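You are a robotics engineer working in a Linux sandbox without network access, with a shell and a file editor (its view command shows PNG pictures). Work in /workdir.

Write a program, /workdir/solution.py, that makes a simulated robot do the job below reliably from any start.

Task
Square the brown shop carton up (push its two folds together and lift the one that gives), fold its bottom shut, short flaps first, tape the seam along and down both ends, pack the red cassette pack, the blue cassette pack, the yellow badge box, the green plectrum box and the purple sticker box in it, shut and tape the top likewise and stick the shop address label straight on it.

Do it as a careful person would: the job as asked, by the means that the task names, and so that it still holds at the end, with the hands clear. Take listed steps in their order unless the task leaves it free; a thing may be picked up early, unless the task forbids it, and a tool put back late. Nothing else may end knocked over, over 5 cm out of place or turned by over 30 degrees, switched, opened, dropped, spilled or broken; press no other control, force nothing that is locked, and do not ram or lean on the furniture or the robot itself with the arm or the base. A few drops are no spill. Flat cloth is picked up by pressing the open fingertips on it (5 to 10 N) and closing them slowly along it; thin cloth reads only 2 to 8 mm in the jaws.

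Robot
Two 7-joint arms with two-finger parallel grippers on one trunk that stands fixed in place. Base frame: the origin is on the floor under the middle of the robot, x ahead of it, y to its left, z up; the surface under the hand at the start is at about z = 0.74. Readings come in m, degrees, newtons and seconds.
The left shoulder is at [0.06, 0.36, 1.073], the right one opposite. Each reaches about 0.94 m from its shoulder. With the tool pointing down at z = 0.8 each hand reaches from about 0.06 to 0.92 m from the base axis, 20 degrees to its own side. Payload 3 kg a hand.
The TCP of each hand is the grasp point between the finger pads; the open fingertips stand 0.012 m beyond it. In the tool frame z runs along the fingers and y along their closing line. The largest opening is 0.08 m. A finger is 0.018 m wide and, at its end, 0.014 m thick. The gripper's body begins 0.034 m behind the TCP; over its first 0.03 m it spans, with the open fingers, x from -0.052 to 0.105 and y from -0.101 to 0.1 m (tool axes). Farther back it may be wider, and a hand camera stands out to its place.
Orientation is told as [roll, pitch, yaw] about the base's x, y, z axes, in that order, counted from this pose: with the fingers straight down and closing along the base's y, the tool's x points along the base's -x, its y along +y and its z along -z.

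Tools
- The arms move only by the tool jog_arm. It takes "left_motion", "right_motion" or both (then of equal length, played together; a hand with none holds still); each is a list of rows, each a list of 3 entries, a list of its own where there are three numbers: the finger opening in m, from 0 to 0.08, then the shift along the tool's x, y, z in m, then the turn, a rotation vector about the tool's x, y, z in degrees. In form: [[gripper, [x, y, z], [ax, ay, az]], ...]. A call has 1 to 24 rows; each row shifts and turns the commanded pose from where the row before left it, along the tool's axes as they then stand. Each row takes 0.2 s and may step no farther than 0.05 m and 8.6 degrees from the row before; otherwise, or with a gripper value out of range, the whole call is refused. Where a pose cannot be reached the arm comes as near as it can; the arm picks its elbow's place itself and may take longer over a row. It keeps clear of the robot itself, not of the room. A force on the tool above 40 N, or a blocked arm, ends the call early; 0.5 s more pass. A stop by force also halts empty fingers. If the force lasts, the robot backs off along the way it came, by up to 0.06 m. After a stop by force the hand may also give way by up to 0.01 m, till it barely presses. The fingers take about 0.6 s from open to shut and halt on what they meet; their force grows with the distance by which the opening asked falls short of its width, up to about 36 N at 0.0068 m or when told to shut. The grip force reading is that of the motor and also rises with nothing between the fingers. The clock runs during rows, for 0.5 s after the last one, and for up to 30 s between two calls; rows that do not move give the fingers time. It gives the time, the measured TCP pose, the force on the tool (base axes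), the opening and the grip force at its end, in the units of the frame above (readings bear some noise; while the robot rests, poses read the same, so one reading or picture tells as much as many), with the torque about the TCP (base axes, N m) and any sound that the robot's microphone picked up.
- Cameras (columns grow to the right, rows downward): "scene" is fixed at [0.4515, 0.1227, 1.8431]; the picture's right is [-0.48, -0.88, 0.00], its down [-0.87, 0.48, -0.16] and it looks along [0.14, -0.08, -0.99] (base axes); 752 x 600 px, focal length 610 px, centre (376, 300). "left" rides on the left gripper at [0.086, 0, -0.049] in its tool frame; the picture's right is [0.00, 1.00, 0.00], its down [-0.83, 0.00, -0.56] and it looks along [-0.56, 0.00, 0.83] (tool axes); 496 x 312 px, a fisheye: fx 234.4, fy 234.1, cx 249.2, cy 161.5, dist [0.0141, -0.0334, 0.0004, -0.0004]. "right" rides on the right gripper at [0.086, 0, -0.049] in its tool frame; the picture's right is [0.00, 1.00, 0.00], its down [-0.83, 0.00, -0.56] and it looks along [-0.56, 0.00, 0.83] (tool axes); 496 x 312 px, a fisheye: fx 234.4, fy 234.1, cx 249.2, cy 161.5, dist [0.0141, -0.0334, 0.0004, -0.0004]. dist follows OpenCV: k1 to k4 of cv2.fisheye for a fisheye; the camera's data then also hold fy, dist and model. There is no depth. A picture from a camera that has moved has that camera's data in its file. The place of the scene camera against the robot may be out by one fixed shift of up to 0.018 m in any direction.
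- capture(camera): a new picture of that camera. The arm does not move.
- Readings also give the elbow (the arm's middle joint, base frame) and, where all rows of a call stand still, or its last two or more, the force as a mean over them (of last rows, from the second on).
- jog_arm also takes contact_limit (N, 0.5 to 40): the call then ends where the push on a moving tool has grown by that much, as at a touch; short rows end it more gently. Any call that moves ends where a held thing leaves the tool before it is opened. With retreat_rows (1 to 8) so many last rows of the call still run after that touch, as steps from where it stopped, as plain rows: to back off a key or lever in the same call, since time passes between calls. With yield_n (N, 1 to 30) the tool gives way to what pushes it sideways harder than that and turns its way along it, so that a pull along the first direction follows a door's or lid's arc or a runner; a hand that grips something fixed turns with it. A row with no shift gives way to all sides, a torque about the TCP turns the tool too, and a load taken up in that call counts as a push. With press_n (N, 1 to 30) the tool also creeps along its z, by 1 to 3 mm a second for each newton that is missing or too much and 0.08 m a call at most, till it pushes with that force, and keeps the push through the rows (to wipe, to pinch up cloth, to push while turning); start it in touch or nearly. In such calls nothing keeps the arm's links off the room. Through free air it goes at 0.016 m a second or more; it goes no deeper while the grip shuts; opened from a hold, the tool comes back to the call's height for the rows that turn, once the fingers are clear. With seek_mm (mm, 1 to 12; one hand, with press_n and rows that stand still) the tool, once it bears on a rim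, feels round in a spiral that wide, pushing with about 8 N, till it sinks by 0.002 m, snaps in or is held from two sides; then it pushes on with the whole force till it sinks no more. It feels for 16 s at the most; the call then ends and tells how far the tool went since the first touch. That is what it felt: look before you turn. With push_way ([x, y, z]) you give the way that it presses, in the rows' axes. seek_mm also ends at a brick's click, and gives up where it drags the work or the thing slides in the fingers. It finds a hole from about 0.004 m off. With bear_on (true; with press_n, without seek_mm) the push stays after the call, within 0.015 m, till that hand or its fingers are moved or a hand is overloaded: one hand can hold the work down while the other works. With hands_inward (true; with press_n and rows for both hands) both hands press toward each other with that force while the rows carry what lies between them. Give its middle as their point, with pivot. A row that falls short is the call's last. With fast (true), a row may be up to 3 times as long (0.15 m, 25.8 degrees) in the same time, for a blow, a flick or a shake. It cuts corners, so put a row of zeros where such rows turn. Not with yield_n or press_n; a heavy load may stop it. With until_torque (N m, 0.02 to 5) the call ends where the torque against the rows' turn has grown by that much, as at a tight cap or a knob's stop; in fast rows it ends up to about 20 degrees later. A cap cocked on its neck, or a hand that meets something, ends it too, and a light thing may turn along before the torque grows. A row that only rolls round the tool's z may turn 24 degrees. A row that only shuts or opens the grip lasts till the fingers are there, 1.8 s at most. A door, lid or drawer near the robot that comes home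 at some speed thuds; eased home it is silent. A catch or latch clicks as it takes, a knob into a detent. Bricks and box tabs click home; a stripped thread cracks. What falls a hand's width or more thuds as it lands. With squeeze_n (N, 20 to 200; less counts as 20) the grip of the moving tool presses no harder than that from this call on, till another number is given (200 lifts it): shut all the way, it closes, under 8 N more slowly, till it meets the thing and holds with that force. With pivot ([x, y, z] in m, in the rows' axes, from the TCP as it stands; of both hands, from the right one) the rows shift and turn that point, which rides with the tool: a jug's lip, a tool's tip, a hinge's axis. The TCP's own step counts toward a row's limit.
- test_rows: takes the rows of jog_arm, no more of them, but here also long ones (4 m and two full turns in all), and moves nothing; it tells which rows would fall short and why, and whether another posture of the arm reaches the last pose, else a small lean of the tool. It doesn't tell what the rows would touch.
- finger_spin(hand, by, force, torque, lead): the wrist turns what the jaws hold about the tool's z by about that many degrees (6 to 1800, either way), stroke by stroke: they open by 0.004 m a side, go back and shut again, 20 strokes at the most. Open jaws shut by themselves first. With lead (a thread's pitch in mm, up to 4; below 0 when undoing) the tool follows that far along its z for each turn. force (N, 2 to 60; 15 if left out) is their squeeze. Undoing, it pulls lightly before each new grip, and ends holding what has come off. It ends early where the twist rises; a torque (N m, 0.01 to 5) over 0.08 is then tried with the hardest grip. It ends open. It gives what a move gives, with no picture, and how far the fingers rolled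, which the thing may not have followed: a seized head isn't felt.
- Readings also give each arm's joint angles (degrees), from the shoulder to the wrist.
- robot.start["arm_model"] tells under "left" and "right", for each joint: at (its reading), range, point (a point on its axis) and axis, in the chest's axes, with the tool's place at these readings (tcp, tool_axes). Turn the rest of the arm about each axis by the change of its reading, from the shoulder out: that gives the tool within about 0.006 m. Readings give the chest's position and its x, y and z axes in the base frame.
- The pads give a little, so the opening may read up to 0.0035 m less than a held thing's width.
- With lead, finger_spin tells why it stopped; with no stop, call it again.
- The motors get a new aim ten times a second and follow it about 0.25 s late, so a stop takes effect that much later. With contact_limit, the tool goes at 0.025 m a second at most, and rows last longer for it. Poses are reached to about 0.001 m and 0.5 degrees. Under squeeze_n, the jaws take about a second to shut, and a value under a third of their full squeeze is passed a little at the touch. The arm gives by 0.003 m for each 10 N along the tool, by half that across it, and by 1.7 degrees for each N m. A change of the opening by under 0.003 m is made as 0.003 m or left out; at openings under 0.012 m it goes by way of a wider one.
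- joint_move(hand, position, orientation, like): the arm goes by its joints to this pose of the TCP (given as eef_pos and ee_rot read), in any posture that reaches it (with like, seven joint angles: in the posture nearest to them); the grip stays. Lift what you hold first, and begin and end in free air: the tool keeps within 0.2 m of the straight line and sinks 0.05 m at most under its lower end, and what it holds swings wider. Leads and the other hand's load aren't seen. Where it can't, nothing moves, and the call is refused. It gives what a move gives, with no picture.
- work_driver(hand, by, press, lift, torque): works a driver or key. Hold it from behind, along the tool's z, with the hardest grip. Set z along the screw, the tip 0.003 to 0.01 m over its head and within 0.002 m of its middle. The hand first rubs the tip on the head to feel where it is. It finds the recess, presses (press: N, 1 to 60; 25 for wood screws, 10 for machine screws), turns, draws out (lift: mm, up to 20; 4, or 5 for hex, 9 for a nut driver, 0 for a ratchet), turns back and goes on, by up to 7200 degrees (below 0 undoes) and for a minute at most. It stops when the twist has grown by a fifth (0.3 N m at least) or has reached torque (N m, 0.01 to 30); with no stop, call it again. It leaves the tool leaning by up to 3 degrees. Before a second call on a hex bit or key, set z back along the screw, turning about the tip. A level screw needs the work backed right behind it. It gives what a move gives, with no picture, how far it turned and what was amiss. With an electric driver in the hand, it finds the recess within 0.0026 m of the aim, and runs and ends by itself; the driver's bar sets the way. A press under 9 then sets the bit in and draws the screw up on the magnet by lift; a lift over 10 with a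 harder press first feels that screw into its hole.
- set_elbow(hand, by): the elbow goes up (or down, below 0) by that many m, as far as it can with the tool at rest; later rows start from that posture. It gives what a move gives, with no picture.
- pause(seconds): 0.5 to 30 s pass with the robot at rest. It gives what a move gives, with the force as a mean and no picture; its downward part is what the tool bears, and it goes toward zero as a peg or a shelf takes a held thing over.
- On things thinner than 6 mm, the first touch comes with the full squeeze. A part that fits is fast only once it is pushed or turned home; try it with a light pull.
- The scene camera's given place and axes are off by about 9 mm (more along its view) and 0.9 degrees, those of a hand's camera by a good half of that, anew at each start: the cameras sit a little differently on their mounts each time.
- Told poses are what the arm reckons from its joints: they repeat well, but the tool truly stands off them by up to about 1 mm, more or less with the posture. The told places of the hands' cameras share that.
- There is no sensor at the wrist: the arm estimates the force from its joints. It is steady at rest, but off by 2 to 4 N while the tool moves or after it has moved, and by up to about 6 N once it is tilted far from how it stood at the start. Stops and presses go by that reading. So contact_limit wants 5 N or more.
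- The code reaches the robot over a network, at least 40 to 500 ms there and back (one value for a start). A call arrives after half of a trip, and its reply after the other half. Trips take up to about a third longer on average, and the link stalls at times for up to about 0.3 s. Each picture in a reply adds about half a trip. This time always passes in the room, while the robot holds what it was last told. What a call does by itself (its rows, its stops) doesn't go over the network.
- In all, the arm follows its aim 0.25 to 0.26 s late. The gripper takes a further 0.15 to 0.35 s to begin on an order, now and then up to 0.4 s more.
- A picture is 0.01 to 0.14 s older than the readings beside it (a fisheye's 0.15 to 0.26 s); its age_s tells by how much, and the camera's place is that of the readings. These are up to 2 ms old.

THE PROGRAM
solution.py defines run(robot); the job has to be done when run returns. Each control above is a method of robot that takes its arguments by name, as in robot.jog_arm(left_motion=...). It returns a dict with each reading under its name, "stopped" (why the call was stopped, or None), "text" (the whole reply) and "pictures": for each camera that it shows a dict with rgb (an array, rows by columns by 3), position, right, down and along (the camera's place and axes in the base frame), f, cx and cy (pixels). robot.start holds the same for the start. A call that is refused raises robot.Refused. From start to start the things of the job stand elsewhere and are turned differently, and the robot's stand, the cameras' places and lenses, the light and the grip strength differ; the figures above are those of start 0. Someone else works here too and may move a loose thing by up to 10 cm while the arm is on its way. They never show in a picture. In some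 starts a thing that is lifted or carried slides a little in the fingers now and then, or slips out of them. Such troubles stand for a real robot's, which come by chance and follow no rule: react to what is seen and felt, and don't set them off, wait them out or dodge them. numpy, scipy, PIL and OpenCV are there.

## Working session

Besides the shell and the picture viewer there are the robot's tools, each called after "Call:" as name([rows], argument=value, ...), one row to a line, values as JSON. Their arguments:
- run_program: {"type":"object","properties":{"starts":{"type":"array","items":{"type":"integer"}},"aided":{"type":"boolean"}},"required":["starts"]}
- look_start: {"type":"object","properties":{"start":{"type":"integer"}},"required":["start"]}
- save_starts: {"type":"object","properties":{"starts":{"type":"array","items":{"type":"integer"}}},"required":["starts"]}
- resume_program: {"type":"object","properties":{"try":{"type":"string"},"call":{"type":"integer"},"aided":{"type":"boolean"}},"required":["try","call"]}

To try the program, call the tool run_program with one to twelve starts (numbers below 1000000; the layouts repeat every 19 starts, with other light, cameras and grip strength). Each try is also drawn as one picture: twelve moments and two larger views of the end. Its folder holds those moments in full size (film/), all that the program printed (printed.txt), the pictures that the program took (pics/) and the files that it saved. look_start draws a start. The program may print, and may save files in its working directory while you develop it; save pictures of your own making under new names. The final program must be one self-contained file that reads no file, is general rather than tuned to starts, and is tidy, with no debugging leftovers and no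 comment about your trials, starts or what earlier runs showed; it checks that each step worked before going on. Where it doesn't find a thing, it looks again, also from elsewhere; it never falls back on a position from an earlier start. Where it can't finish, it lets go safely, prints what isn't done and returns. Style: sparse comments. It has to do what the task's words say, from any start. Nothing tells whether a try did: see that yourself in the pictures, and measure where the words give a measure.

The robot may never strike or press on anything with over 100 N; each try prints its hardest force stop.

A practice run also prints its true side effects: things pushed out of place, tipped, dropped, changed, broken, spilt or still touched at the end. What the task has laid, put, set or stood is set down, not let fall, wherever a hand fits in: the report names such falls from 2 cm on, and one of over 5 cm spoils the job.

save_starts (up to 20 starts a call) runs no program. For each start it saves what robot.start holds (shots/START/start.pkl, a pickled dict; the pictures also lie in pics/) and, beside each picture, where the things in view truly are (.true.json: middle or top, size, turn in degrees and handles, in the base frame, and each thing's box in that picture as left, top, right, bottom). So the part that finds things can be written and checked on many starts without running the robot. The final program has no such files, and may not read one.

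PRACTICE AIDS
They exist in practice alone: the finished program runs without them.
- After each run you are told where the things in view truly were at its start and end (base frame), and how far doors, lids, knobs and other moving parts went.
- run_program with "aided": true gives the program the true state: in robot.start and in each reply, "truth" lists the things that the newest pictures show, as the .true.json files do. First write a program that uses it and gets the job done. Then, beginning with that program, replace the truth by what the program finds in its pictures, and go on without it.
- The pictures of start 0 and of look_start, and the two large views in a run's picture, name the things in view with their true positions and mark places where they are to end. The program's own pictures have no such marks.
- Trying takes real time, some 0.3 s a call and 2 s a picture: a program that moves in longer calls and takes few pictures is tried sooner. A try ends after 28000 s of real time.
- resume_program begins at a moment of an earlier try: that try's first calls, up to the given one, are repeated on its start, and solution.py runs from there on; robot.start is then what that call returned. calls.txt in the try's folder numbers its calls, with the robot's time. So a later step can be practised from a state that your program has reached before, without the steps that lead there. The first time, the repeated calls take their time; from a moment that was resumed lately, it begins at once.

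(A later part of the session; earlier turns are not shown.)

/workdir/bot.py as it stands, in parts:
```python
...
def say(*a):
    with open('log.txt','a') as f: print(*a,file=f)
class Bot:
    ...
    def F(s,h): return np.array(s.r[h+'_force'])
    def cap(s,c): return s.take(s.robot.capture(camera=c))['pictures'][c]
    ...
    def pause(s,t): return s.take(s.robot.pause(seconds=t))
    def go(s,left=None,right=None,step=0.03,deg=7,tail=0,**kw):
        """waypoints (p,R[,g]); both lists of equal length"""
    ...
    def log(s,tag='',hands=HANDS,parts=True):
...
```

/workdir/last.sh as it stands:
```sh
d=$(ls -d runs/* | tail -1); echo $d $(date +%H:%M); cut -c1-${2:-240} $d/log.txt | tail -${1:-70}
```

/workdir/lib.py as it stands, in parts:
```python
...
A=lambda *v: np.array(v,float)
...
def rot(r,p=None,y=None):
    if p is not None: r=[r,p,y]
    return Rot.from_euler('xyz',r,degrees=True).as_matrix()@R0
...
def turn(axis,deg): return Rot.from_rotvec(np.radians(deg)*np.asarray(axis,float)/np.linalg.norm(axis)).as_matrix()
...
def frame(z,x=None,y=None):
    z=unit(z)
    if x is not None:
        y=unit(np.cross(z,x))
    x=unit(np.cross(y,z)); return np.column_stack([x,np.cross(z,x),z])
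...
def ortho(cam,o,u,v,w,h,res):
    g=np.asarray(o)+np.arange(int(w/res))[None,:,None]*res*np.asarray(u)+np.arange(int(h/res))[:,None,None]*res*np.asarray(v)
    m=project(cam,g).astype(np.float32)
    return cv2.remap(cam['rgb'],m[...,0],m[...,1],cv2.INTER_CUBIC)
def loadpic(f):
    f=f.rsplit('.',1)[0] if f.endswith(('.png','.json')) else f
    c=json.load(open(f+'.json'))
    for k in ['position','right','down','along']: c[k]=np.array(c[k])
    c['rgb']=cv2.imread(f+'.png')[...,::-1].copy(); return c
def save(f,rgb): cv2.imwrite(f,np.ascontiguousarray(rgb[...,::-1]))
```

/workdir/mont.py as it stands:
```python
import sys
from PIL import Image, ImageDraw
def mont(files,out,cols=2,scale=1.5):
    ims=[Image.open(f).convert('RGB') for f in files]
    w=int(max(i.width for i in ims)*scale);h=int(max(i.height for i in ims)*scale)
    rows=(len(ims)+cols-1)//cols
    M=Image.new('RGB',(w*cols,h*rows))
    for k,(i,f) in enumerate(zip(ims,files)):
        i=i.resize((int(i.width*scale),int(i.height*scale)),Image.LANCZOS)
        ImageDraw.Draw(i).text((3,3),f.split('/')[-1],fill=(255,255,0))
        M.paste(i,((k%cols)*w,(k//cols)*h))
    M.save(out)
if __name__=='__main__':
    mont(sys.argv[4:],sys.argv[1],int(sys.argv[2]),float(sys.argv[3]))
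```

Call:
run_program(starts=[17], aided=true)

```text
start 17: the program ran to its end; ended at 96 s after 84 calls; force stops 0; side effects: none; picture: runs/007_start17/film.png
truly, at the start (base frame, m): brown shop carton middle [0.472, 0.066, 0.742], turned -92.0 degrees; red cassette pack middle [0.381, 0.33, 0.775], turned -93.0 degrees; brown shop carton inside top [0.43, 0.068, 0.823], turned -92.0 degrees; blue cassette pack middle [0.549, 0.438, 0.775], turned 129.0 degrees; yellow badge box middle [0.57, 0.323, 0.757], turned 136.0 degrees; green plectrum box middle [0.79, -0.01, 0.753], turned 125.0 degrees; purple sticker box middle [0.768, -0.171, 0.755], turned -30.0 degrees; shop address label middle [0.677, 0.302, 0.815], turned -74.0 degrees; brown shop carton back top flap middle [0.555, -0.097, 0.751], turned to 0.0 degrees (shut 90.0, open 0.0); brown shop carton back wall middle [0.466, -0.094, 0.751], turned to 178.0 degrees (shut 90.0, open 0.0); brown shop carton right top flap middle [0.55, -0.127, 0.745], turned to -0.0 degrees (shut 90.0, open 0.0); brown shop carton right wall middle [0.465, -0.124, 0.745], turned to 2.0 degrees (shut 90.0, open 0.0); brown shop carton front top flap middle [0.561, 0.063, 0.742], turned to 0.0 degrees (shut 90.0, open 0.0); brown shop carton left top flap middle [0.558, 0.093, 0.748], turned to 0.0 degrees (shut 90.0, open 0.0); brown shop carton left wall middle [0.473, 0.096, 0.748], turned to 2.0 degrees (shut 90.0, open 0.0); brown shop carton back bottom flap middle [0.377, -0.09, 0.751], turned to 0.0 degrees (shut 90.0, open 0.0)
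truly, at the end (base frame, m): brown shop carton middle [0.472, 0.066, 0.742], turned -92.0 degrees; red cassette pack middle [0.381, 0.33, 0.775], turned -93.0 degrees; brown shop carton inside top [0.43, 0.068, 0.823], turned -92.0 degrees; blue cassette pack middle [0.549, 0.438, 0.775], turned 129.0 degrees; green plectrum box middle [0.79, -0.01, 0.753], turned 125.0 degrees; purple sticker box middle [0.768, -0.171, 0.755], turned -30.0 degrees; shop address label middle [0.677, 0.302, 0.815], turned -74.0 degrees; brown shop carton left wall middle [0.474, 0.096, 0.748], turned to 2.0 degrees (shut 90.0, open 0.0); brown shop carton right wall middle [0.465, -0.124, 0.745], turned to 2.0 degrees (shut 90.0, open 0.0); brown shop carton back wall middle [0.466, -0.094, 0.751], turned to 178.0 degrees (shut 90.0, open 0.0); brown shop carton left bottom flap middle [0.389, 0.099, 0.748], turned to 0.0 degrees (shut 90.0, open 0.0); brown shop carton right top flap middle [0.55, -0.127, 0.745], turned to 0.2 degrees (shut 90.0, open 0.0); brown shop carton left top flap middle [0.558, 0.093, 0.748], turned to 0.0 degrees (shut 90.0, open 0.0); brown shop carton right bottom flap middle [0.38, -0.121, 0.745], turned to -0.0 degrees (shut 90.0, open 0.0); brown shop carton front bottom flap middle [0.384, 0.069, 0.742], turned to 0.1 degrees (shut 90.0, open 0.0); brown shop carton back top flap middle [0.555, -0.097, 0.751], turned to 0.0 degrees (shut 90.0, open 0.0)
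truly, parts that move: brown shop carton back top flap turns from 90 (shut) to 0 (open) degrees: 0 at the start, 0 to 0 on the way, 0 at the end; brown shop carton back wall turns from 90 (shut) to 0 (open) degrees: 178 at the start, 176.9 to 178 on the way, 178 at the end; brown shop carton right top flap turns from 90 (shut) to 0 (open) degrees: -0 at the start, -0 to 0.2 on the way, 0.2 at the end; brown shop carton right wall turns from 90 (shut) to 0 (open) degrees: 2 at the start, 2 to 3.1 on the way, 2 at the end; brown shop carton front top flap turns from 90 (shut) to 0 (open) degrees: 0 at the start, 0 to 0.3 on the way, 0.3 at the end; brown shop carton left top flap turns from 90 (shut) to 0 (open) degrees: 0 at the start, 0 to 0 on the way, 0 at the end; brown shop carton left wall turns from 90 (shut) to 0 (open) degrees: 2 at the start, 2 to 3.1 on the way, 2 at the end; brown shop carton back bottom flap turns from 90 (shut) to 0 (open) degrees: 0 at the start, 0 to 0 on the way, 0 at the end
```

```bash
cd /workdir; ./last.sh
```

```text
runs/007_start17 21:31
0 0  6N [2.0, 2.0, 2.0] 11N [2.0, 2.0, 2.0] 17N [3.0, 3.0, 3.0] 22N [2.9, 2.9, 2.9] 27N [2.7, 2.7, 2.7] 31N [2.8, 2.8, 2.8]
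   after [2.0, 2.0, 2.0]
3 3  7N [2.0, 2.0, 2.0] 11N [2.0, 2.0, 2.0] 17N [2.0, 2.0, 2.0] 22N [3.1, 3.1, 3.1] 27N [3.0, 3.0, 3.0] 33N [2.8, 2.8, 2.8]
   after [2.0, 2.0, 2.0]
-3 -3  7N [2.0, 2.0, 2.0] 13N [2.0, 2.0, 2.0] 18N [3.0, 3.0, 3.0] 22N [2.8, 2.8, 2.8] 28N [2.8, 2.8, 2.8] 34N [2.6, 2.6, 2.6]
   after [2.0, 2.0, 2.0]
3 -3  8N [2.0, 2.0, 2.0] 13N [2.0, 2.0, 2.0] 17N [3.0, 3.0, 3.0] 22N [2.8, 2.8, 2.8] 28N [2.5, 2.5, 2.5] 33N [2.5, 2.5, 2.5]
   after [2.0, 2.0, 2.0]
-3 3  8N [2.0, 2.0, 2.0] 12N [2.0, 2.0, 2.0] 17N [2.0, 2.0, 2.0] 22N [2.8, 2.8, 2.8] 28N [2.7, 2.7, 2.7] 33N [2.8, 2.8, 2.8]
   after [2.0, 2.0, 2.0]
7 7  7N [2.0, 2.0, 2.0] 11N [2.0, 2.0, 2.0] 15N [2.0, 2.0, 2.0] 21N [2.0, 2.0, 2.0] 26N [2.0, 2.0, 2.0] 31N [3.1, 3.1, 3.1]
   after [2.0, 2.0, 2.0]
0 0  7N [2.0, 2.0, 2.0] 12N [2.0, 2.0, 2.0] 16N [2.0, 2.0, 2.0] 21N [3.0, 3.0, 3.0] 26N [2.8, 2.8, 2.8] 32N [2.9, 2.9, 2.9]
   after [2.0, 2.0, 2.0]
```

```bash
cd /workdir
cat > solution.py <<'EOF'
import sys; sys.path.insert(0,'/workdir')
from bot import *
def run(robot):
    b=Bot(robot)
    b.go(left=(A(0.48,0.3,1.0),rot(0,10,0)),right=(A(0.5,-0.2,1.0),rot(0,20,0)),step=0.045);b.cap('right')
    def fr():
        t=b.T['inside']; a=np.radians(t['yaw']); u=A(np.cos(a),np.sin(a),0); v=np.cross(Z,u); c=A(*t['top'])+0.042*v; c[2]=0.74
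        return c,u,v
    c,u,v=fr()
    L=c-0.11*u
    RL=frame(-Z,x=-u); RR=frame(-Z,x=-u)
    def arc(th,d,dz=0.0):
        t=np.radians(th); return c+u*(0.11+0.16*np.cos(t)+0.009-d)+Z*(0.0145+0.16*(np.sin(t)-0.035)+dz)
    pl=lambda d: L+(d-0.009)*u+0.0135*Z
    b.go(left=(pl(-0.01)+0.1*Z,RL,0.03),right=(arc(2,-0.01)+0.1*Z,RR,0.03),step=0.045,deg=8)
    b.go(left=(pl(-0.01),RL),right=(arc(2,-0.01),RR)); b.cap('scene')
    b.go(left=(pl(0.009),RL),right=(arc(2,0.009),RR),step=0.004,tail=1); b.log('squeeze')
    for th,d in [(5,0.009),(10,0.007),(16,0.005),(24,0.004),(35,0.004),(45,0.004)]:
        b.go(left=(pl(d),RL),right=(arc(th,d),RR),step=0.006); b.log(f'th{th}')
    b.cap('scene')
    for th,d in [(42,0.002),(38,0.0),(34,0),(30,0),(25,0),(20,0)]:
        b.go(left=(pl(0.0),RL),right=(arc(th,d),RR),step=0.006); b.log(f'back{th}')
    b.pause(10); b.log('wait')
EOF
```

```text
(no output)
```

Call:
run_program(starts=[17], aided=true)

```text
start 17: the program ran to its end; ended at 35 s after 20 calls; force stops 0; side effects: shop carton right is still touched; shop carton left is still touched; picture: runs/008_start17/film.png
truly, at the start (base frame, m): brown shop carton middle [0.472, 0.066, 0.742], turned -92.0 degrees; red cassette pack middle [0.381, 0.33, 0.775], turned -93.0 degrees; brown shop carton inside top [0.43, 0.068, 0.823], turned -92.0 degrees; blue cassette pack middle [0.549, 0.438, 0.775], turned 129.0 degrees; yellow badge box middle [0.57, 0.323, 0.757], turned 136.0 degrees; green plectrum box middle [0.79, -0.01, 0.753], turned 125.0 degrees; purple sticker box middle [0.768, -0.171, 0.755], turned -30.0 degrees; shop address label middle [0.677, 0.302, 0.815], turned -74.0 degrees; brown shop carton back top flap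 middle [0.555, -0.097, 0.751], turned to 0.0 degrees (shut 90.0, open 0.0); brown shop carton back wall middle [0.466, -0.094, 0.751], turned to 178.0 degrees (shut 90.0, open 0.0); brown shop carton right top flap middle [0.55, -0.127, 0.745], turned to -0.0 degrees (shut 90.0, open 0.0); brown shop carton right wall middle [0.465, -0.124, 0.745], turned to 2.0 degrees (shut 90.0, open 0.0); brown shop carton front top flap middle [0.561, 0.063, 0.742], turned to 0.0 degrees (shut 90.0, open 0.0); brown shop carton left top flap middle [0.558, 0.093, 0.748], turned to 0.0 degrees (shut 90.0, open 0.0); brown shop carton left wall middle [0.473, 0.096, 0.748], turned to 2.0 degrees (shut 90.0, open 0.0); brown shop carton back bottom flap middle [0.377, -0.09, 0.751], turned to 0.0 degrees (shut 90.0, open 0.0)
truly, at the end (base frame, m): brown shop carton middle [0.472, 0.067, 0.742], turned -92.0 degrees; red cassette pack middle [0.381, 0.33, 0.775], turned -93.0 degrees; brown shop carton inside top [0.43, 0.068, 0.823], turned -92.0 degrees; blue cassette pack middle [0.549, 0.438, 0.775], turned 129.0 degrees; yellow badge box middle [0.57, 0.323, 0.757], turned 136.0 degrees; green plectrum box middle [0.79, -0.01, 0.753], turned 125.0 degrees; purple sticker box middle [0.768, -0.171, 0.755], turned -30.0 degrees; shop address label middle [0.677, 0.302, 0.815], turned -74.0 degrees; brown shop carton left wall middle [0.473, 0.102, 0.773], turned to 20.4 degrees (shut 90.0, open 0.0); brown shop carton right wall middle [0.465, -0.119, 0.77], turned to 20.4 degrees (shut 90.0, open 0.0); brown shop carton back wall middle [0.467, -0.083, 0.801], turned to 159.6 degrees (shut 90.0, open 0.0); brown shop carton left top flap middle [0.558, 0.099, 0.773], turned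 to 0.0 degrees (shut 90.0, open 0.0); brown shop carton left bottom flap middle [0.388, 0.105, 0.773], turned to 0.0 degrees (shut 90.0, open 0.0); brown shop carton right bottom flap middle [0.381, -0.116, 0.77], turned to -0.0 degrees (shut 90.0, open 0.0); brown shop carton right top flap middle [0.55, -0.122, 0.77], turned to -0.0 degrees (shut 90.0, open 0.0); brown shop carton back bottom flap middle [0.378, -0.08, 0.801], turned to 0.0 degrees (shut 90.0, open 0.0)
truly, parts that move: brown shop carton back top flap turns from 90 (shut) to 0 (open) degrees: 0 at the start, 0 to 0 on the way, 0 at the end; brown shop carton back wall turns from 90 (shut) to 0 (open) degrees: 178 at the start, 132.1 to 178 on the way, 159.6 at the end; brown shop carton right top flap turns from 90 (shut) to 0 (open) degrees: -0 at the start, -0 to -0 on the way, -0 at the end; brown shop carton right wall turns from 90 (shut) to 0 (open) degrees: 2 at the start, 2 to 47.9 on the way, 20.4 at the end; brown shop carton front top flap turns from 90 (shut) to 0 (open) degrees: 0 at the start, 0 to 0 on the way, 0 at the end; brown shop carton left top flap turns from 90 (shut) to 0 (open) degrees: 0 at the start, 0 to 0 on the way, 0 at the end; brown shop carton left wall turns from 90 (shut) to 0 (open) degrees: 2 at the start, 2 to 47.9 on the way, 20.4 at the end; brown shop carton back bottom flap turns from 90 (shut) to 0 (open) degrees: 0 at the start, 0 to 0 on the way, 0 at the end
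```

```bash
cd /workdir; ./last.sh
```

```text
runs/008_start17 21:33
9.6 squeeze |L 476,185,754 F1,21,3 w30 |R 462,-212,755 F-1,-24,4 w30 | BT0 BW178 FB0 FT0 LB0 LT0 LW2 RB-0 in[0.43, 0.068, 0.824] -92.0
10.6 th5 |L 476,185,754 F-1,22,4 w30 |R 462,-212,761 F-2,-24,1 w30 | BT0 BW176 FB0 FT0 LB0 LT0 LW4 RB-0 in[0.43, 0.068, 0.824] -92.0
11.7 th10 |L 476,185,754 F-0,16,4 w30 |R 461,-210,776 F-1,-18,2 w30 | BB0 BT0 BW170 FB0 LB0 LT0 LW10 RB-0 in[0.43, 0.068, 0.823] -92.0
12.9 th16 |L 476,186,754 F-1,14,3 w30 |R 462,-206,792 F-1,-16,2 w30 | BB0 BT0 BW164 FB0 LB0 LT0 LW17 RB-0 in[0.43, 0.068, 0.823] -92.0
14.3 th24 |L 476,185,754 F0,9,2 w30 |R 462,-198,814 F-1,-10,1 w30 | BB0 BW154 FB0 FT0 LB0 LT0 LW26 RB-0 in[0.43, 0.068, 0.823] -92.0
16.1 th35 |L 476,185,753 F0,9,1 w30 |R 462,-182,841 F0,-10,2 w30 | BB0 BW143 FB0 FT0 LB0 LT0 LW37 RB-0 in[0.43, 0.067, 0.823] -92.0
17.8 th45 |L 476,185,753 F-0,9,1 w30 |R 464,-164,863 F-2,-9,5 w30 | BB0 BW132 FB0 FT0 LB0 LT0 LW48 RB-0 in[0.43, 0.066, 0.823] -92.0
18.9 back42 |L 476,186,753 F-0,3,2 w30 |R 464,-170,856 F-1,-4,2 w30 | BB0 BW136 LB0 LT0 LW44 RB-0 RT-0 RW44 in[0.43, 0.067, 0.823] -92.0
20.1 back38 |L 476,186,753 F-1,2,2 w30 |R 463,-179,846 F-2,-1,1 w30 | BB0 BW141 LB0 LT0 LW39 RB-0 RT-0 RW39 in[0.43, 0.067, 0.824] -92.0
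21.1 back34 |L 476,186,753 F-1,2,2 w30 |R 463,-185,838 F-1,-2,1 w30 | BW145 FT0 LB0 LT0 LW35 RB-0 RT-0 RW35 in[0.43, 0.067, 0.824] -92.0
22.1 back30 |L 476,186,753 F-1,1,2 w30 |R 463,-192,829 F-1,-1,0 w30 | BW149 FT0 LB0 LT0 LW31 RB-0 RT-0 RW31 in[0.43, 0.068, 0.825] -92.0
23.3 back25 |L 476,186,753 F-1,2,2 w30 |R 462,-198,816 F-1,-1,-0 w30 | BW154 FT0 LB0 LT0 LW26 RB-0 RT-0 RW26 in[0.43, 0.068, 0.824] -92.0
24.5 back20 |L 476,186,753 F-0,2,2 w30 |R 462,-203,803 F-1,-0,0 w30 | BB0 BW160 LB0 LT0 LW20 RB-0 RT-0 RW20 in[0.43, 0.068, 0.823] -92.0
35.1 wait |L 476,186,753 F-0,2,1 w30 |R 462,-203,803 F-1,-1,0 w30 | BB0 BW160 LB0 LT0 LW20 RB-0 RT-0 RW20 in[0.43, 0.068, 0.823] -92.0
```

```bash
cd /workdir
cat > solution.py <<'EOF'
import sys; sys.path.insert(0,'/workdir')
from bot import *
def run(robot):
    b=Bot(robot)
    b.go(left=(A(0.45,0.4,1.1),rot(0,10,0)),right=(A(0.6,-0.4,1.0),rot(0,20,0)),step=0.045);b.cap('right')
    t=b.T['red tape gun']; say(t); a=np.radians(t['yaw']); e=A(np.cos(a),np.sin(a),0); n=np.cross(Z,e); c=A(*t['centre']); c[2]=0.74
    Ry=turn(Z,t['yaw'])
    for s,l,h,R in [(0.04,0,0.15,rot(0,20,0)),(0.13,0,0.10,rot(0,10,0)),(0.15,0.0,0.085,rot(0,0,0)),(0.13,0.0,0.12,rot(0,0,-90)),(0.13,0.0,0.09,rot(0,0,-90)),(0.13,0,0.12,rot(0,0,0)),(0.13,0.0,0.12,rot(0,0,90)),(0.13,0.02,0.09,rot(0,0,90)),(-0.06,0.0,0.12,rot(0,0,90))]:
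        b.go(right=(c+s*e+l*n+h*Z,Ry@R),tail=1); b.cap('right')
    b.go(right=(c-0.05*e+0.12*Z,Ry@rot(0,0,0)))
    hd=A(*t['handles'][0])+0.04*e
    b.go(right=(hd+0.05*Z,None,0.06)); b.go(right=(hd,None),tail=1); b.cap('right')
    b.go(right=(hd,None,0.0),tail=3); b.log('grip'); say(b.r['right_grip_force'],b.r['right_wrist_torque'])
    b.go(right=(hd+0.1*Z,None),step=0.01,tail=3); b.log('lift'); say(b.r['right_wrist_torque'],b.T['red tape gun'])
    b.pause(5); b.log('lift'); say(b.r['right_wrist_torque'],b.T['red tape gun'])
    b.cap('right'); b.cap('scene')
EOF
```

```text
(no output)
```

Call:
run_program(starts=[4], aided=true)

```text
start 4: the program ran to its end; ended at 41 s after 29 calls; force stops 0; side effects: shop gun is still touched; picture: runs/009_start4/film.png
truly, at the start (base frame, m): brown shop carton middle [0.47, -0.081, 0.742], turned -88.0 degrees; red cassette pack middle [0.516, 0.155, 0.775], turned -113.0 degrees; brown shop carton inside top [0.428, -0.083, 0.823], turned -88.0 degrees; blue cassette pack middle [0.498, 0.314, 0.775], turned 127.0 degrees; yellow badge box middle [0.755, -0.036, 0.757], turned -106.0 degrees; green plectrum box middle [0.762, 0.224, 0.753], turned 164.0 degrees; purple sticker box middle [0.728, -0.178, 0.755], turned -155.0 degrees; shop address label middle [0.645, 0.118, 0.815], turned -90.0 degrees; brown shop carton back top flap middle [0.563, -0.239, 0.751], turned to 0.0 degrees (shut 90.0, open 0.0); brown shop carton right top flap middle [0.56, -0.269, 0.745], turned to -0.0 degrees (shut 90.0, open 0.0); brown shop carton back wall middle [0.474, -0.241, 0.751], turned to 178.0 degrees (shut 90.0, open 0.0); label feeder middle [0.671, 0.118, 0.777], turned -90.0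 degrees; brown shop carton right wall middle [0.475, -0.272, 0.745], turned to 2.0 degrees (shut 90.0, open 0.0); brown shop carton front top flap middle [0.559, -0.079, 0.742], turned to 0.0 degrees (shut 90.0, open 0.0); brown shop carton left top flap middle [0.554, -0.049, 0.748], turned to 0.0 degrees (shut 90.0, open 0.0); red tape gun middle [0.636, -0.452, 0.769], turned 12.0 degrees
truly, at the end (base frame, m): brown shop carton middle [0.47, -0.081, 0.742], turned -88.0 degrees; red cassette pack middle [0.516, 0.155, 0.775], turned -113.0 degrees; brown shop carton inside top [0.428, -0.083, 0.823], turned -88.0 degrees; blue cassette pack middle [0.498, 0.314, 0.775], turned 127.0 degrees; yellow badge box middle [0.755, -0.036, 0.757], turned -106.0 degrees; green plectrum box middle [0.762, 0.224, 0.753], turned 164.0 degrees; purple sticker box middle [0.728, -0.178, 0.755], turned -155.0 degrees; shop address label middle [0.645, 0.118, 0.815], turned -90.0 degrees; red tape gun middle [0.631, -0.453, 0.843], turned 12.0 degrees; brown shop carton right top flap middle [0.56, -0.269, 0.745], turned to -0.0 degrees (shut 90.0, open 0.0); brown shop carton right wall middle [0.475, -0.272, 0.745], turned to 2.0 degrees (shut 90.0, open 0.0); brown shop carton back top flap middle [0.563, -0.239, 0.751], turned to 0.0 degrees (shut 90.0, open 0.0); brown shop carton back wall middle [0.474, -0.241, 0.751], turned to 178.0 degrees (shut 90.0, open 0.0); brown shop carton right bottom flap middle [0.39, -0.274, 0.745], turned to -0.0 degrees (shut 90.0, open 0.0); brown shop carton back bottom flap middle [0.385, -0.244, 0.751], turned to 0.0 degrees (shut 90.0, open 0.0); brown shop carton front top flap middle [0.559, -0.079, 0.742], turned to 0.0 degrees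 (shut 90.0, open 0.0)
truly, parts that move: brown shop carton back top flap turns from 90 (shut) to 0 (open) degrees: 0 at the start, 0 to 0 on the way, 0 at the end; brown shop carton right top flap turns from 90 (shut) to 0 (open) degrees: -0 at the start, -0 to -0 on the way, -0 at the end; brown shop carton back wall turns from 90 (shut) to 0 (open) degrees: 178 at the start, 178 to 178 on the way, 178 at the end; brown shop carton right wall turns from 90 (shut) to 0 (open) degrees: 2 at the start, 2 to 2 on the way, 2 at the end; brown shop carton front top flap turns from 90 (shut) to 0 (open) degrees: 0 at the start, 0 to 0 on the way, 0 at the end; brown shop carton left top flap turns from 90 (shut) to 0 (open) degrees: 0 at the start, 0 to 0 on the way, 0 at the end; brown shop carton right bottom flap turns from 90 (shut) to 0 (open) degrees: -0 at the start, -0 to -0 on the way, -0 at the end; brown shop carton back bottom flap turns from 90 (shut) to 0 (open) degrees: 0 at the start, 0 to 0 on the way, 0 at the end
```

```bash
cd /workdir; ./last.sh; d=$(ls -d runs/* | tail -1); ls $d/pics/*right.png; python3 mont.py v/a.png 3 1.1 $(ls $d/pics/*right.png | sed -n '3,5p;7p;10,13p') 
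```

```text
runs/009_start4 21:36
{'name': 'red tape gun', 'centre': [0.636, -0.452, 0.769], 'size': [0.307, 0.125, 0.058], 'yaw': 12.0, 'tilt': 0, 'foot_top_z': [0.74, 0.798], 'handles': [[0.548, -0.488, 0.769]]}
31.7 grip |L 450,400,1100 F1,0,-1 w80 |R 588,-480,769 F-2,-0,1 w22 | BB0 BT0 BW178 FT0 RB-0 RT-0 RW2 in[0.428, -0.083, 0.823] -88.0
20.6 [-0.02, -0.38, -0.09]
34.9 lift |L 450,400,1100 F2,-0,-0 w80 |R 587,-480,869 F0,0,-4 w22 | BB0 BT0 BW178 FT0 RB-0 RT-0 RW2 in[0.428, -0.083, 0.823] -88.0
[-0.33, 0.29, -0.06] {'name': 'red tape gun', 'centre': [0.631, -0.453, 0.843], 'size': [0.307, 0.125, 0.058], 'yaw': 12.0, 'tilt': 27, 'foot_top_z': [0.748, 0.939], 'handles': [[0.553, -0.487, 0.886]]}
40.6 lift |L 450,400,1100 F2,-0,-0 w80 |R 587,-480,869 F0,0,-4 w22 | BB0 BT0 BW178 FT0 RB-0 RT-0 RW2 in[0.428, -0.083, 0.823] -88.0
[-0.32, 0.3, -0.07] {'name': 'red tape gun', 'centre': [0.631, -0.453, 0.843], 'size': [0.307, 0.125, 0.058], 'yaw': 12.0, 'tilt': 27, 'foot_top_z': [0.748, 0.939], 'handles': [[0.553, -0.487, 0.886]]}
runs/009_start4/pics/000_right.png
runs/009_start4/pics/002_right.png
runs/009_start4/pics/004_right.png
runs/009_start4/pics/007_right.png
runs/009_start4/pics/009_right.png
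runs/009_start4/pics/012_right.png
runs/009_start4/pics/014_right.png
runs/009_start4/pics/016_right.png
runs/009_start4/pics/019_right.png
runs/009_start4/pics/021_right.png
runs/009_start4/pics/024_right.png
runs/009_start4/pics/029_right.png
runs/009_start4/pics/035_right.png
```

View /workdir/v/a.png

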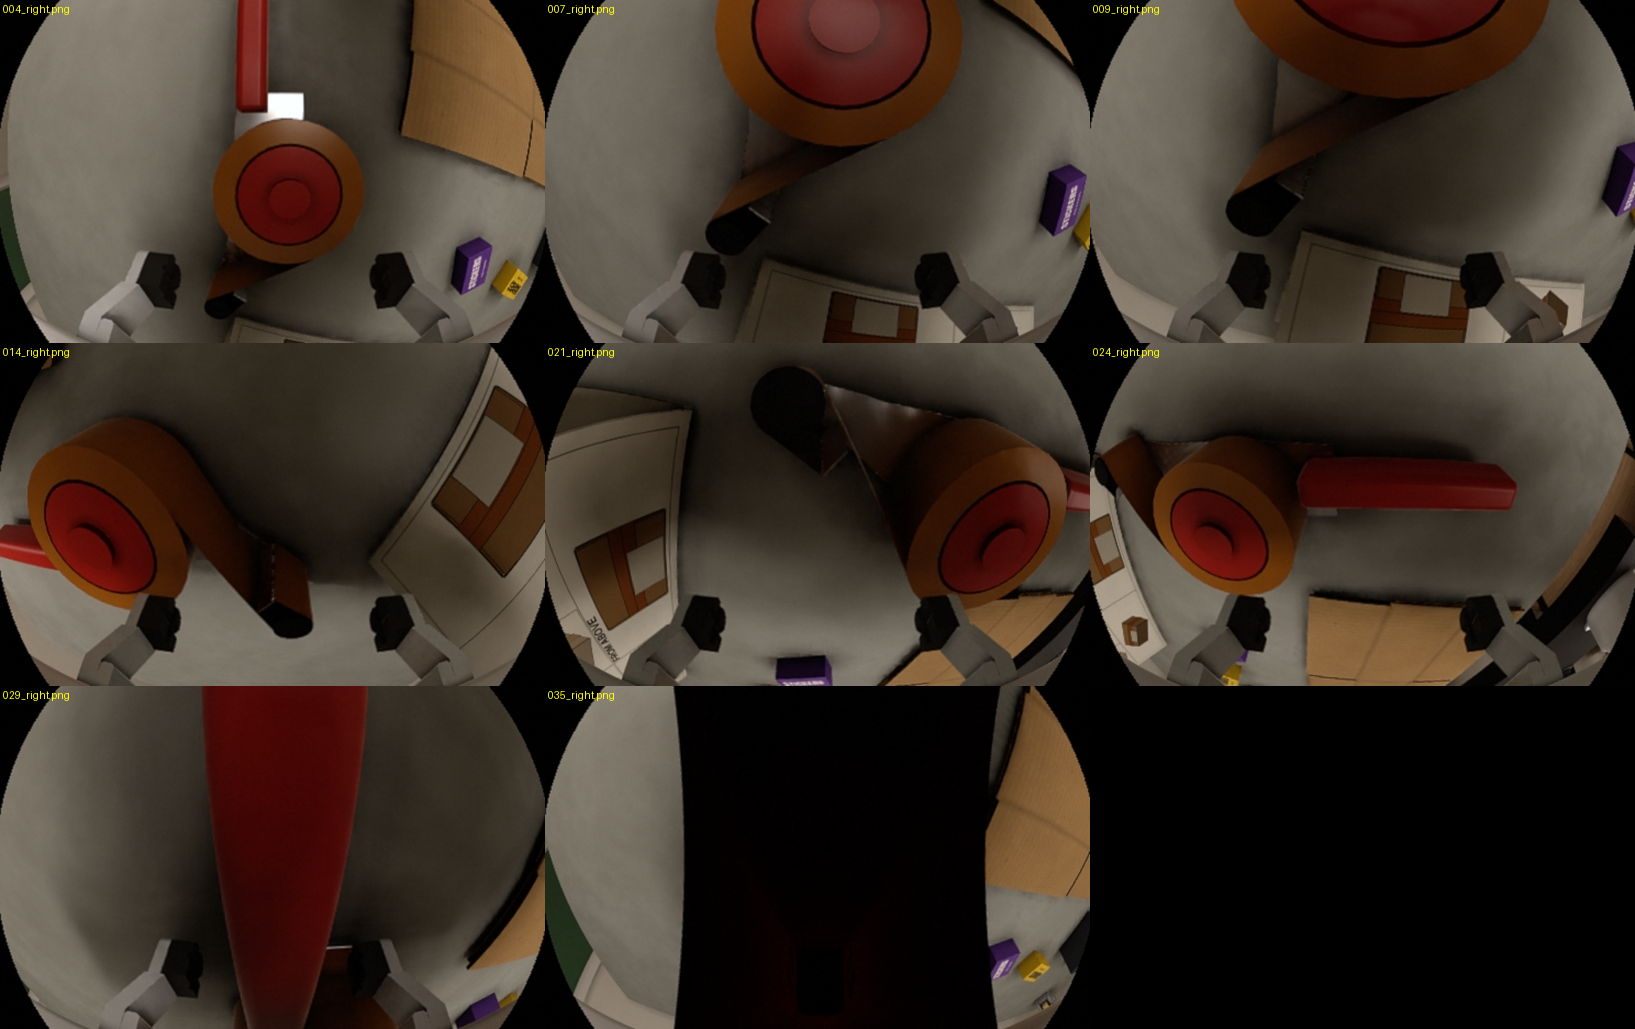

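```bash
cd /workdir
python3 -c "
from lib import *
c=A(0.636,-0.452,0.74);a=np.radians(12);e=A(np.cos(a),np.sin(a),0);n=np.cross(Z,e)
def o(f,z,s0,s1,l0,l1,res):
    cam=loadpic('runs/009_start4/pics/'+f); cam['rgb']=(255*(cam['rgb']/255.)**0.6).astype(np.uint8)
    im=ortho(cam,c+s0*e+l1*n+z*Z,e,-n,s1-s0,l1-l0,res)
    for s in np.arange(np.ceil(s0*100)/100,s1,0.01):
        for l in np.arange(np.ceil(l0*100)/100,l1,0.01):
            cv2.circle(im,(int((s-s0)/res),int((l1-l)/res)),2 if round(s*100)%5==0 and round(l*100)%5==0 else 0,(0,255,255),-1)
    cv2.putText(im,f'{f} z{z}',(3,14),0,0.5,(255,255,0),1)
    return im
r1=np.hstack([o(f,0.054,0.09,0.17,-0.07,0.01,0.0002) for f in ['007_right','009_right','021_right','014_right']])
r2=np.hstack([o(f,0.053,-0.17,0.15,-0.07,0.07,0.0004) for f in ['004_right','002_right']])
r3=np.hstack([o('024_right',z,-0.17,0.15,-0.07,0.07,0.0004) for z in [0.047]]+[o('002_right',0.003,-0.17,0.15,-0.07,0.07,0.0004)])
w=min(r.shape[1] for r in (r1,r2,r3))
save('v/a.png',np.vstack([r[:,:w] for r in (r1,r2,r3)]))
"
```

```text
(no output)
```

View /workdir/v/a.png

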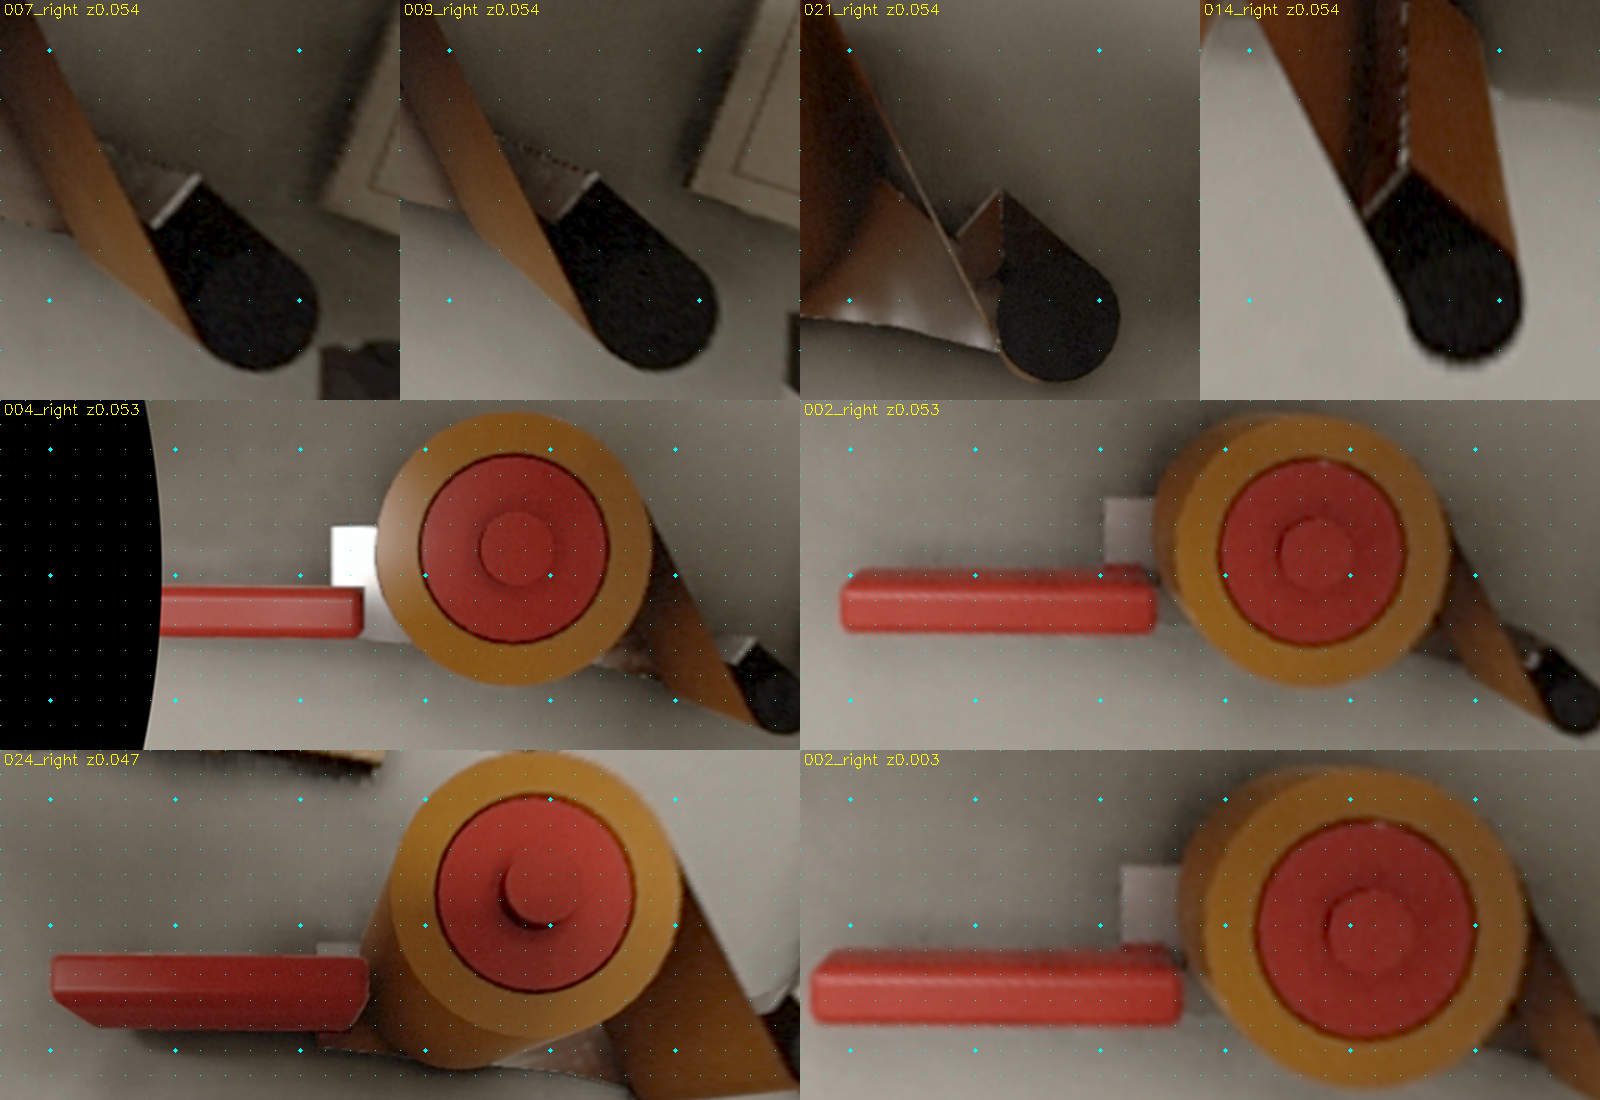

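```bash
cd /workdir
cat > solution.py <<'EOF'
import sys; sys.path.insert(0,'/workdir')
from bot import *
def run(robot):
    b=Bot(robot)
    b.go(left=(A(0.45,0.4,1.1),rot(0,10,0)),right=(A(0.6,-0.45,1.0),rot(0,20,0)),step=0.045);b.cap('right')
    t=b.T['red tape gun']; say(t); a=np.radians(t['yaw']); e=A(np.cos(a),np.sin(a),0); n=np.cross(Z,e); c=A(*t['centre']); c[2]=0.74
    # hull probe with the left hand
    P=A(0.42,-0.27,0.74)
    pts=[(x,y,0.012) for x in(-.009,.009) for y in (-.014,.014)]+[(x,y,-0.034) for x in(-.035,.035) for y in (-.1,.1)]+[(0.105,0,-0.03),(-0.052,0,-0.06),(-.06,0,-.15)]
    pts=np.array(pts)
    for r,p in [(0,0),(0,10),(0,20),(0,30),(0,45),(0,60),(0,-20),(0,-45),(0,-60),(0,-70),(15,0),(25,0),(35,0),(50,0),(-25,0),(-35,0)]:
        R=rot(0,0,0) ; R=turn(Z,90 if r==0 else 0)@rot(r,p,0)
        low=-(pts@R.T)[:,2].min()
        b.go(right=[(A(*b.p('right')[:2],0.9),None,0.0),(P+0.16*Z,R)],step=0.045,deg=8.4)
        b.go(right=(P+(low+0.006)*Z,R),step=0.03)
        rr=b.go(right=(P+0.003*Z,R),step=0.005,contact_limit=5)
        say('tilt',r,p,'h %.4f'%(b.p('right')[2]-0.74),'down in tool',(b.R('right').T@-Z).round(3),np.round(b.F('right')),np.round(b.R('right').T@b.r['right_wrist_torque'],2))
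    b.go(right=[(A(*b.p('right')[:2],0.95),None,0.05),(c+0.2*Z,turn(Z,t['yaw'])@rot(0,0,0))],step=0.045)
    for s,h in [(-0.034,0.029),(-0.036,0.016)]:
        t=b.T['red tape gun']; a=np.radians(t['yaw']); e=A(np.cos(a),np.sin(a),0); n=np.cross(Z,e); c=A(*t['centre']); c[2]=0.74
        hd=c+s*e-0.017*n+h*Z
        b.go(right=(hd+0.06*Z,turn(Z,t['yaw'])@rot(0,0,0),0.04)); b.go(right=(hd,None),step=0.01,contact_limit=8); b.log('down',['right'],False)
        b.go(right=(None,None,0.0),squeeze_n=200); b.pause(1.5); b.log('grip',['right'],False); say(b.r['right_grip_force'],b.r['right_width'],b.r['right_wrist_torque'])
        b.go(right=(hd+0.06*Z,None),step=0.005,tail=3); b.log('lift',['right'],False); say(b.r['right_wrist_torque'],b.T['red tape gun'])
        b.pause(5); say(b.r['right_wrist_torque'],b.T['red tape gun']['tilt'])
        b.go(right=(hd,None),step=0.005,contact_limit=10); b.go(right=(None,None,0.04),tail=2); b.go(right=(hd+0.08*Z,None))
EOF
```

```text
(no output)
```

Call:
run_program(starts=[18], aided=true)

```text
start 18: the program ran to its end; ended at 129 s after 69 calls; force stops 3, the hardest at 40 N; side effects: none; picture: runs/010_start18/film.png
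truly, at the start (base frame, m): brown shop carton middle [0.581, -0.147, 0.742], turned -86.0 degrees; red cassette pack middle [0.589, 0.09, 0.775], turned 123.0 degrees; brown shop carton inside top [0.539, -0.15, 0.823], turned -86.0 degrees; blue cassette pack middle [0.522, 0.27, 0.775], turned -96.0 degrees; yellow badge box middle [0.814, -0.042, 0.757], turned -174.0 degrees; green plectrum box middle [0.653, 0.264, 0.753], turned -8.0 degrees; purple sticker box middle [0.799, -0.303, 0.755], turned -85.0 degrees; shop address label middle [0.724, 0.118, 0.815], turned -98.0 degrees; brown shop carton back bottom flap middle [0.504, -0.313, 0.751], turned to 0.0 degrees (shut 90.0, open 0.0); brown shop carton back wall middle [0.593, -0.306, 0.751], turned to 178.0 degrees (shut 90.0, open 0.0); brown shop carton right bottom flap middle [0.51, -0.343, 0.745], turned to -0.0 degrees (shut 90.0, open 0.0); brown shop carton right wall middle [0.595, -0.337, 0.745], turned to 2.0 degrees (shut 90.0, open 0.0); label feeder middle [0.749, 0.114, 0.777], turned -98.0 degrees; brown shop carton back top flap middle [0.681, -0.3, 0.751], turned to 0.0 degrees (shut 90.0, open 0.0); brown shop carton right top flap middle [0.68, -0.33, 0.745], turned to -0.0 degrees (shut 90.0, open 0.0); brown shop carton front bottom flap middle [0.492, -0.154, 0.742], turned to 0.0 degrees (shut 90.0, open 0.0)
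truly, at the end (base frame, m): brown shop carton middle [0.581, -0.147, 0.742], turned -86.0 degrees; red cassette pack middle [0.589, 0.09, 0.775], turned 123.0 degrees; brown shop carton inside top [0.539, -0.15, 0.823], turned -86.0 degrees; blue cassette pack middle [0.522, 0.27, 0.775], turned -96.0 degrees; yellow badge box middle [0.814, -0.042, 0.757], turned -174.0 degrees; green plectrum box middle [0.653, 0.264, 0.753], turned -8.0 degrees; purple sticker box middle [0.799, -0.303, 0.755], turned -85.0 degrees; shop address label middle [0.724, 0.118, 0.815], turned -98.0 degrees; red tape gun middle [0.724, -0.618, 0.769], turned 24.0 degrees; brown shop carton right top flap middle [0.68, -0.33, 0.745], turned to -0.0 degrees (shut 90.0, open 0.0); brown shop carton right wall middle [0.595, -0.337, 0.745], turned to 2.0 degrees (shut 90.0, open 0.0); brown shop carton back top flap middle [0.681, -0.3, 0.751], turned to 0.0 degrees (shut 90.0, open 0.0); brown shop carton back wall middle [0.593, -0.306, 0.751], turned to 178.0 degrees (shut 90.0, open 0.0); brown shop carton right bottom flap middle [0.51, -0.343, 0.745], turned to -0.0 degrees (shut 90.0, open 0.0); brown shop carton back bottom flap middle [0.504, -0.313, 0.751], turned to 0.0 degrees (shut 90.0, open 0.0)
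truly, parts that move: brown shop carton back bottom flap turns from 90 (shut) to 0 (open) degrees: 0 at the start, 0 to 0 on the way, 0 at the end; brown shop carton back wall turns from 90 (shut) to 0 (open) degrees: 178 at the start, 178 to 178 on the way, 178 at the end; brown shop carton right bottom flap turns from 90 (shut) to 0 (open) degrees: -0 at the start, -0 to -0 on the way, -0 at the end; brown shop carton right wall turns from 90 (shut) to 0 (open) degrees: 2 at the start, 2 to 2 on the way, 2 at the end; brown shop carton back top flap turns from 90 (shut) to 0 (open) degrees: 0 at the start, 0 to 0 on the way, 0 at the end; brown shop carton right top flap turns from 90 (shut) to 0 (open) degrees: -0 at the start, -0 to -0 on the way, -0 at the end; brown shop carton front bottom flap turns from 90 (shut) to 0 (open) degrees: 0 at the start, 0 to 0 on the way, 0 at the end; brown shop carton left bottom flap turns from 90 (shut) to 0 (open) degrees: 0 at the start, 0 to 0 on the way, 0 at the end
```

```bash
cd /workdir; ./last.sh | grep -v STOP
```

```text
runs/010_start18 21:54
{'name': 'red tape gun', 'centre': [0.733, -0.596, 0.769], 'size': [0.307, 0.125, 0.058], 'yaw': 27.0, 'tilt': 0, 'foot_top_z': [0.74, 0.798], 'handles': [[0.658, -0.653, 0.769]]}
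tilt 0 0 h 0.0124 down in tool [-0.002 -0.     1.   ] [-2.  1.  0.] [0.13 0.05 0.15]
tilt 0 10 h 0.0135 down in tool [-0.174  0.002  0.985] [-6. -1.  4.] [ 0.34 -0.18 -0.02]
tilt 0 20 h 0.0146 down in tool [-0.342  0.002  0.94 ] [-5. -1. -1.] [ 0.52 -0.14  0.01]
tilt 0 30 h 0.0150 down in tool [-0.5   -0.006  0.866] [-2. -0.  2.] [ 0.2  -0.15  0.01]
tilt 0 45 h 0.0148 down in tool [-0.706  0.002  0.708] [-3. -1.  0.] [ 0.38 -0.09 -0.  ]
tilt 0 60 h 0.0222 down in tool [-0.865 -0.003  0.502] [-3. -2.  4.] [ 0.45 -0.49  0.02]
tilt 0 -20 h 0.0146 down in tool [0.332 0.003 0.943] [-3.  1.  3.] [0.12 0.03 0.12]
tilt 0 -45 h 0.0330 down in tool [ 0.71  -0.002  0.705] [-2.  2.  7.] [0.26 0.55 0.29]
tilt 0 -60 h 0.0599 down in tool [0.866 0.003 0.5  ] [-3.  0.  2.] [0.28 0.06 0.28]
tilt 0 -70 h 0.0787 down in tool [ 0.939 -0.001  0.344] [-2.  1.  3.] [0.35 0.07 0.42]
tilt 15 0 h 0.0155 down in tool [ 0.    -0.257  0.966] [-3. -2.  3.] [-0.34 -0.34  0.09]
tilt 25 0 h 0.0171 down in tool [-0.    -0.427  0.904] [-2. -2.  2.] [-0.19 -0.13  0.21]
tilt 35 0 h 0.0247 down in tool [-0.002 -0.571  0.821] [-3.  0.  1.] [-0.17 -0.53  0.35]
tilt 50 0 h 0.0494 down in tool [ 0.    -0.764  0.645] [-2.  1.  3.] [-0.05 -0.09  0.31]
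tilt -25 0 h 0.0168 down in tool [-0.002  0.416  0.909] [-3. -0.  3.] [-0.16 -0.24  0.15]
tilt -35 0 h 0.0242 down in tool [0.002 0.569 0.822] [-3. -1.  3.] [-0.34 -0.43 -0.06]
90.6 down |R 711,-626,772 F-2,-0,0 w40
93.9 grip |R 711,-626,772 F-4,-0,5 w22
41.2 0.022 [0.17, 0.45, 0.03]
97.4 lift |R 711,-626,832 F-3,-1,-4 w22
[0.01, -0.17, -0.27] {'name': 'red tape gun', 'centre': [0.733, -0.595, 0.829], 'size': [0.307, 0.125, 0.058], 'yaw': 27.0, 'tilt': 0, 'foot_top_z': [0.799, 0.858], 'handles': [[0.657, -0.653, 0.828]]}
[0.01, -0.2, -0.29] 0
112.7 down |R 709,-627,760 F-4,0,1 w40
115.9 grip |R 709,-627,759 F-2,-1,-1 w22
41.1 0.022 [0.18, -0.05, -0.08]
119.3 lift |R 709,-627,819 F-2,0,2 w0
[0.18, -0.08, -0.11] {'name': 'red tape gun', 'centre': [0.723, -0.618, 0.769], 'size': [0.307, 0.125, 0.058], 'yaw': 25.0, 'tilt': 0, 'foot_top_z': [0.74, 0.798], 'handles': [[0.646, -0.673, 0.769]]}
[0.22, -0.12, -0.06] 0
```

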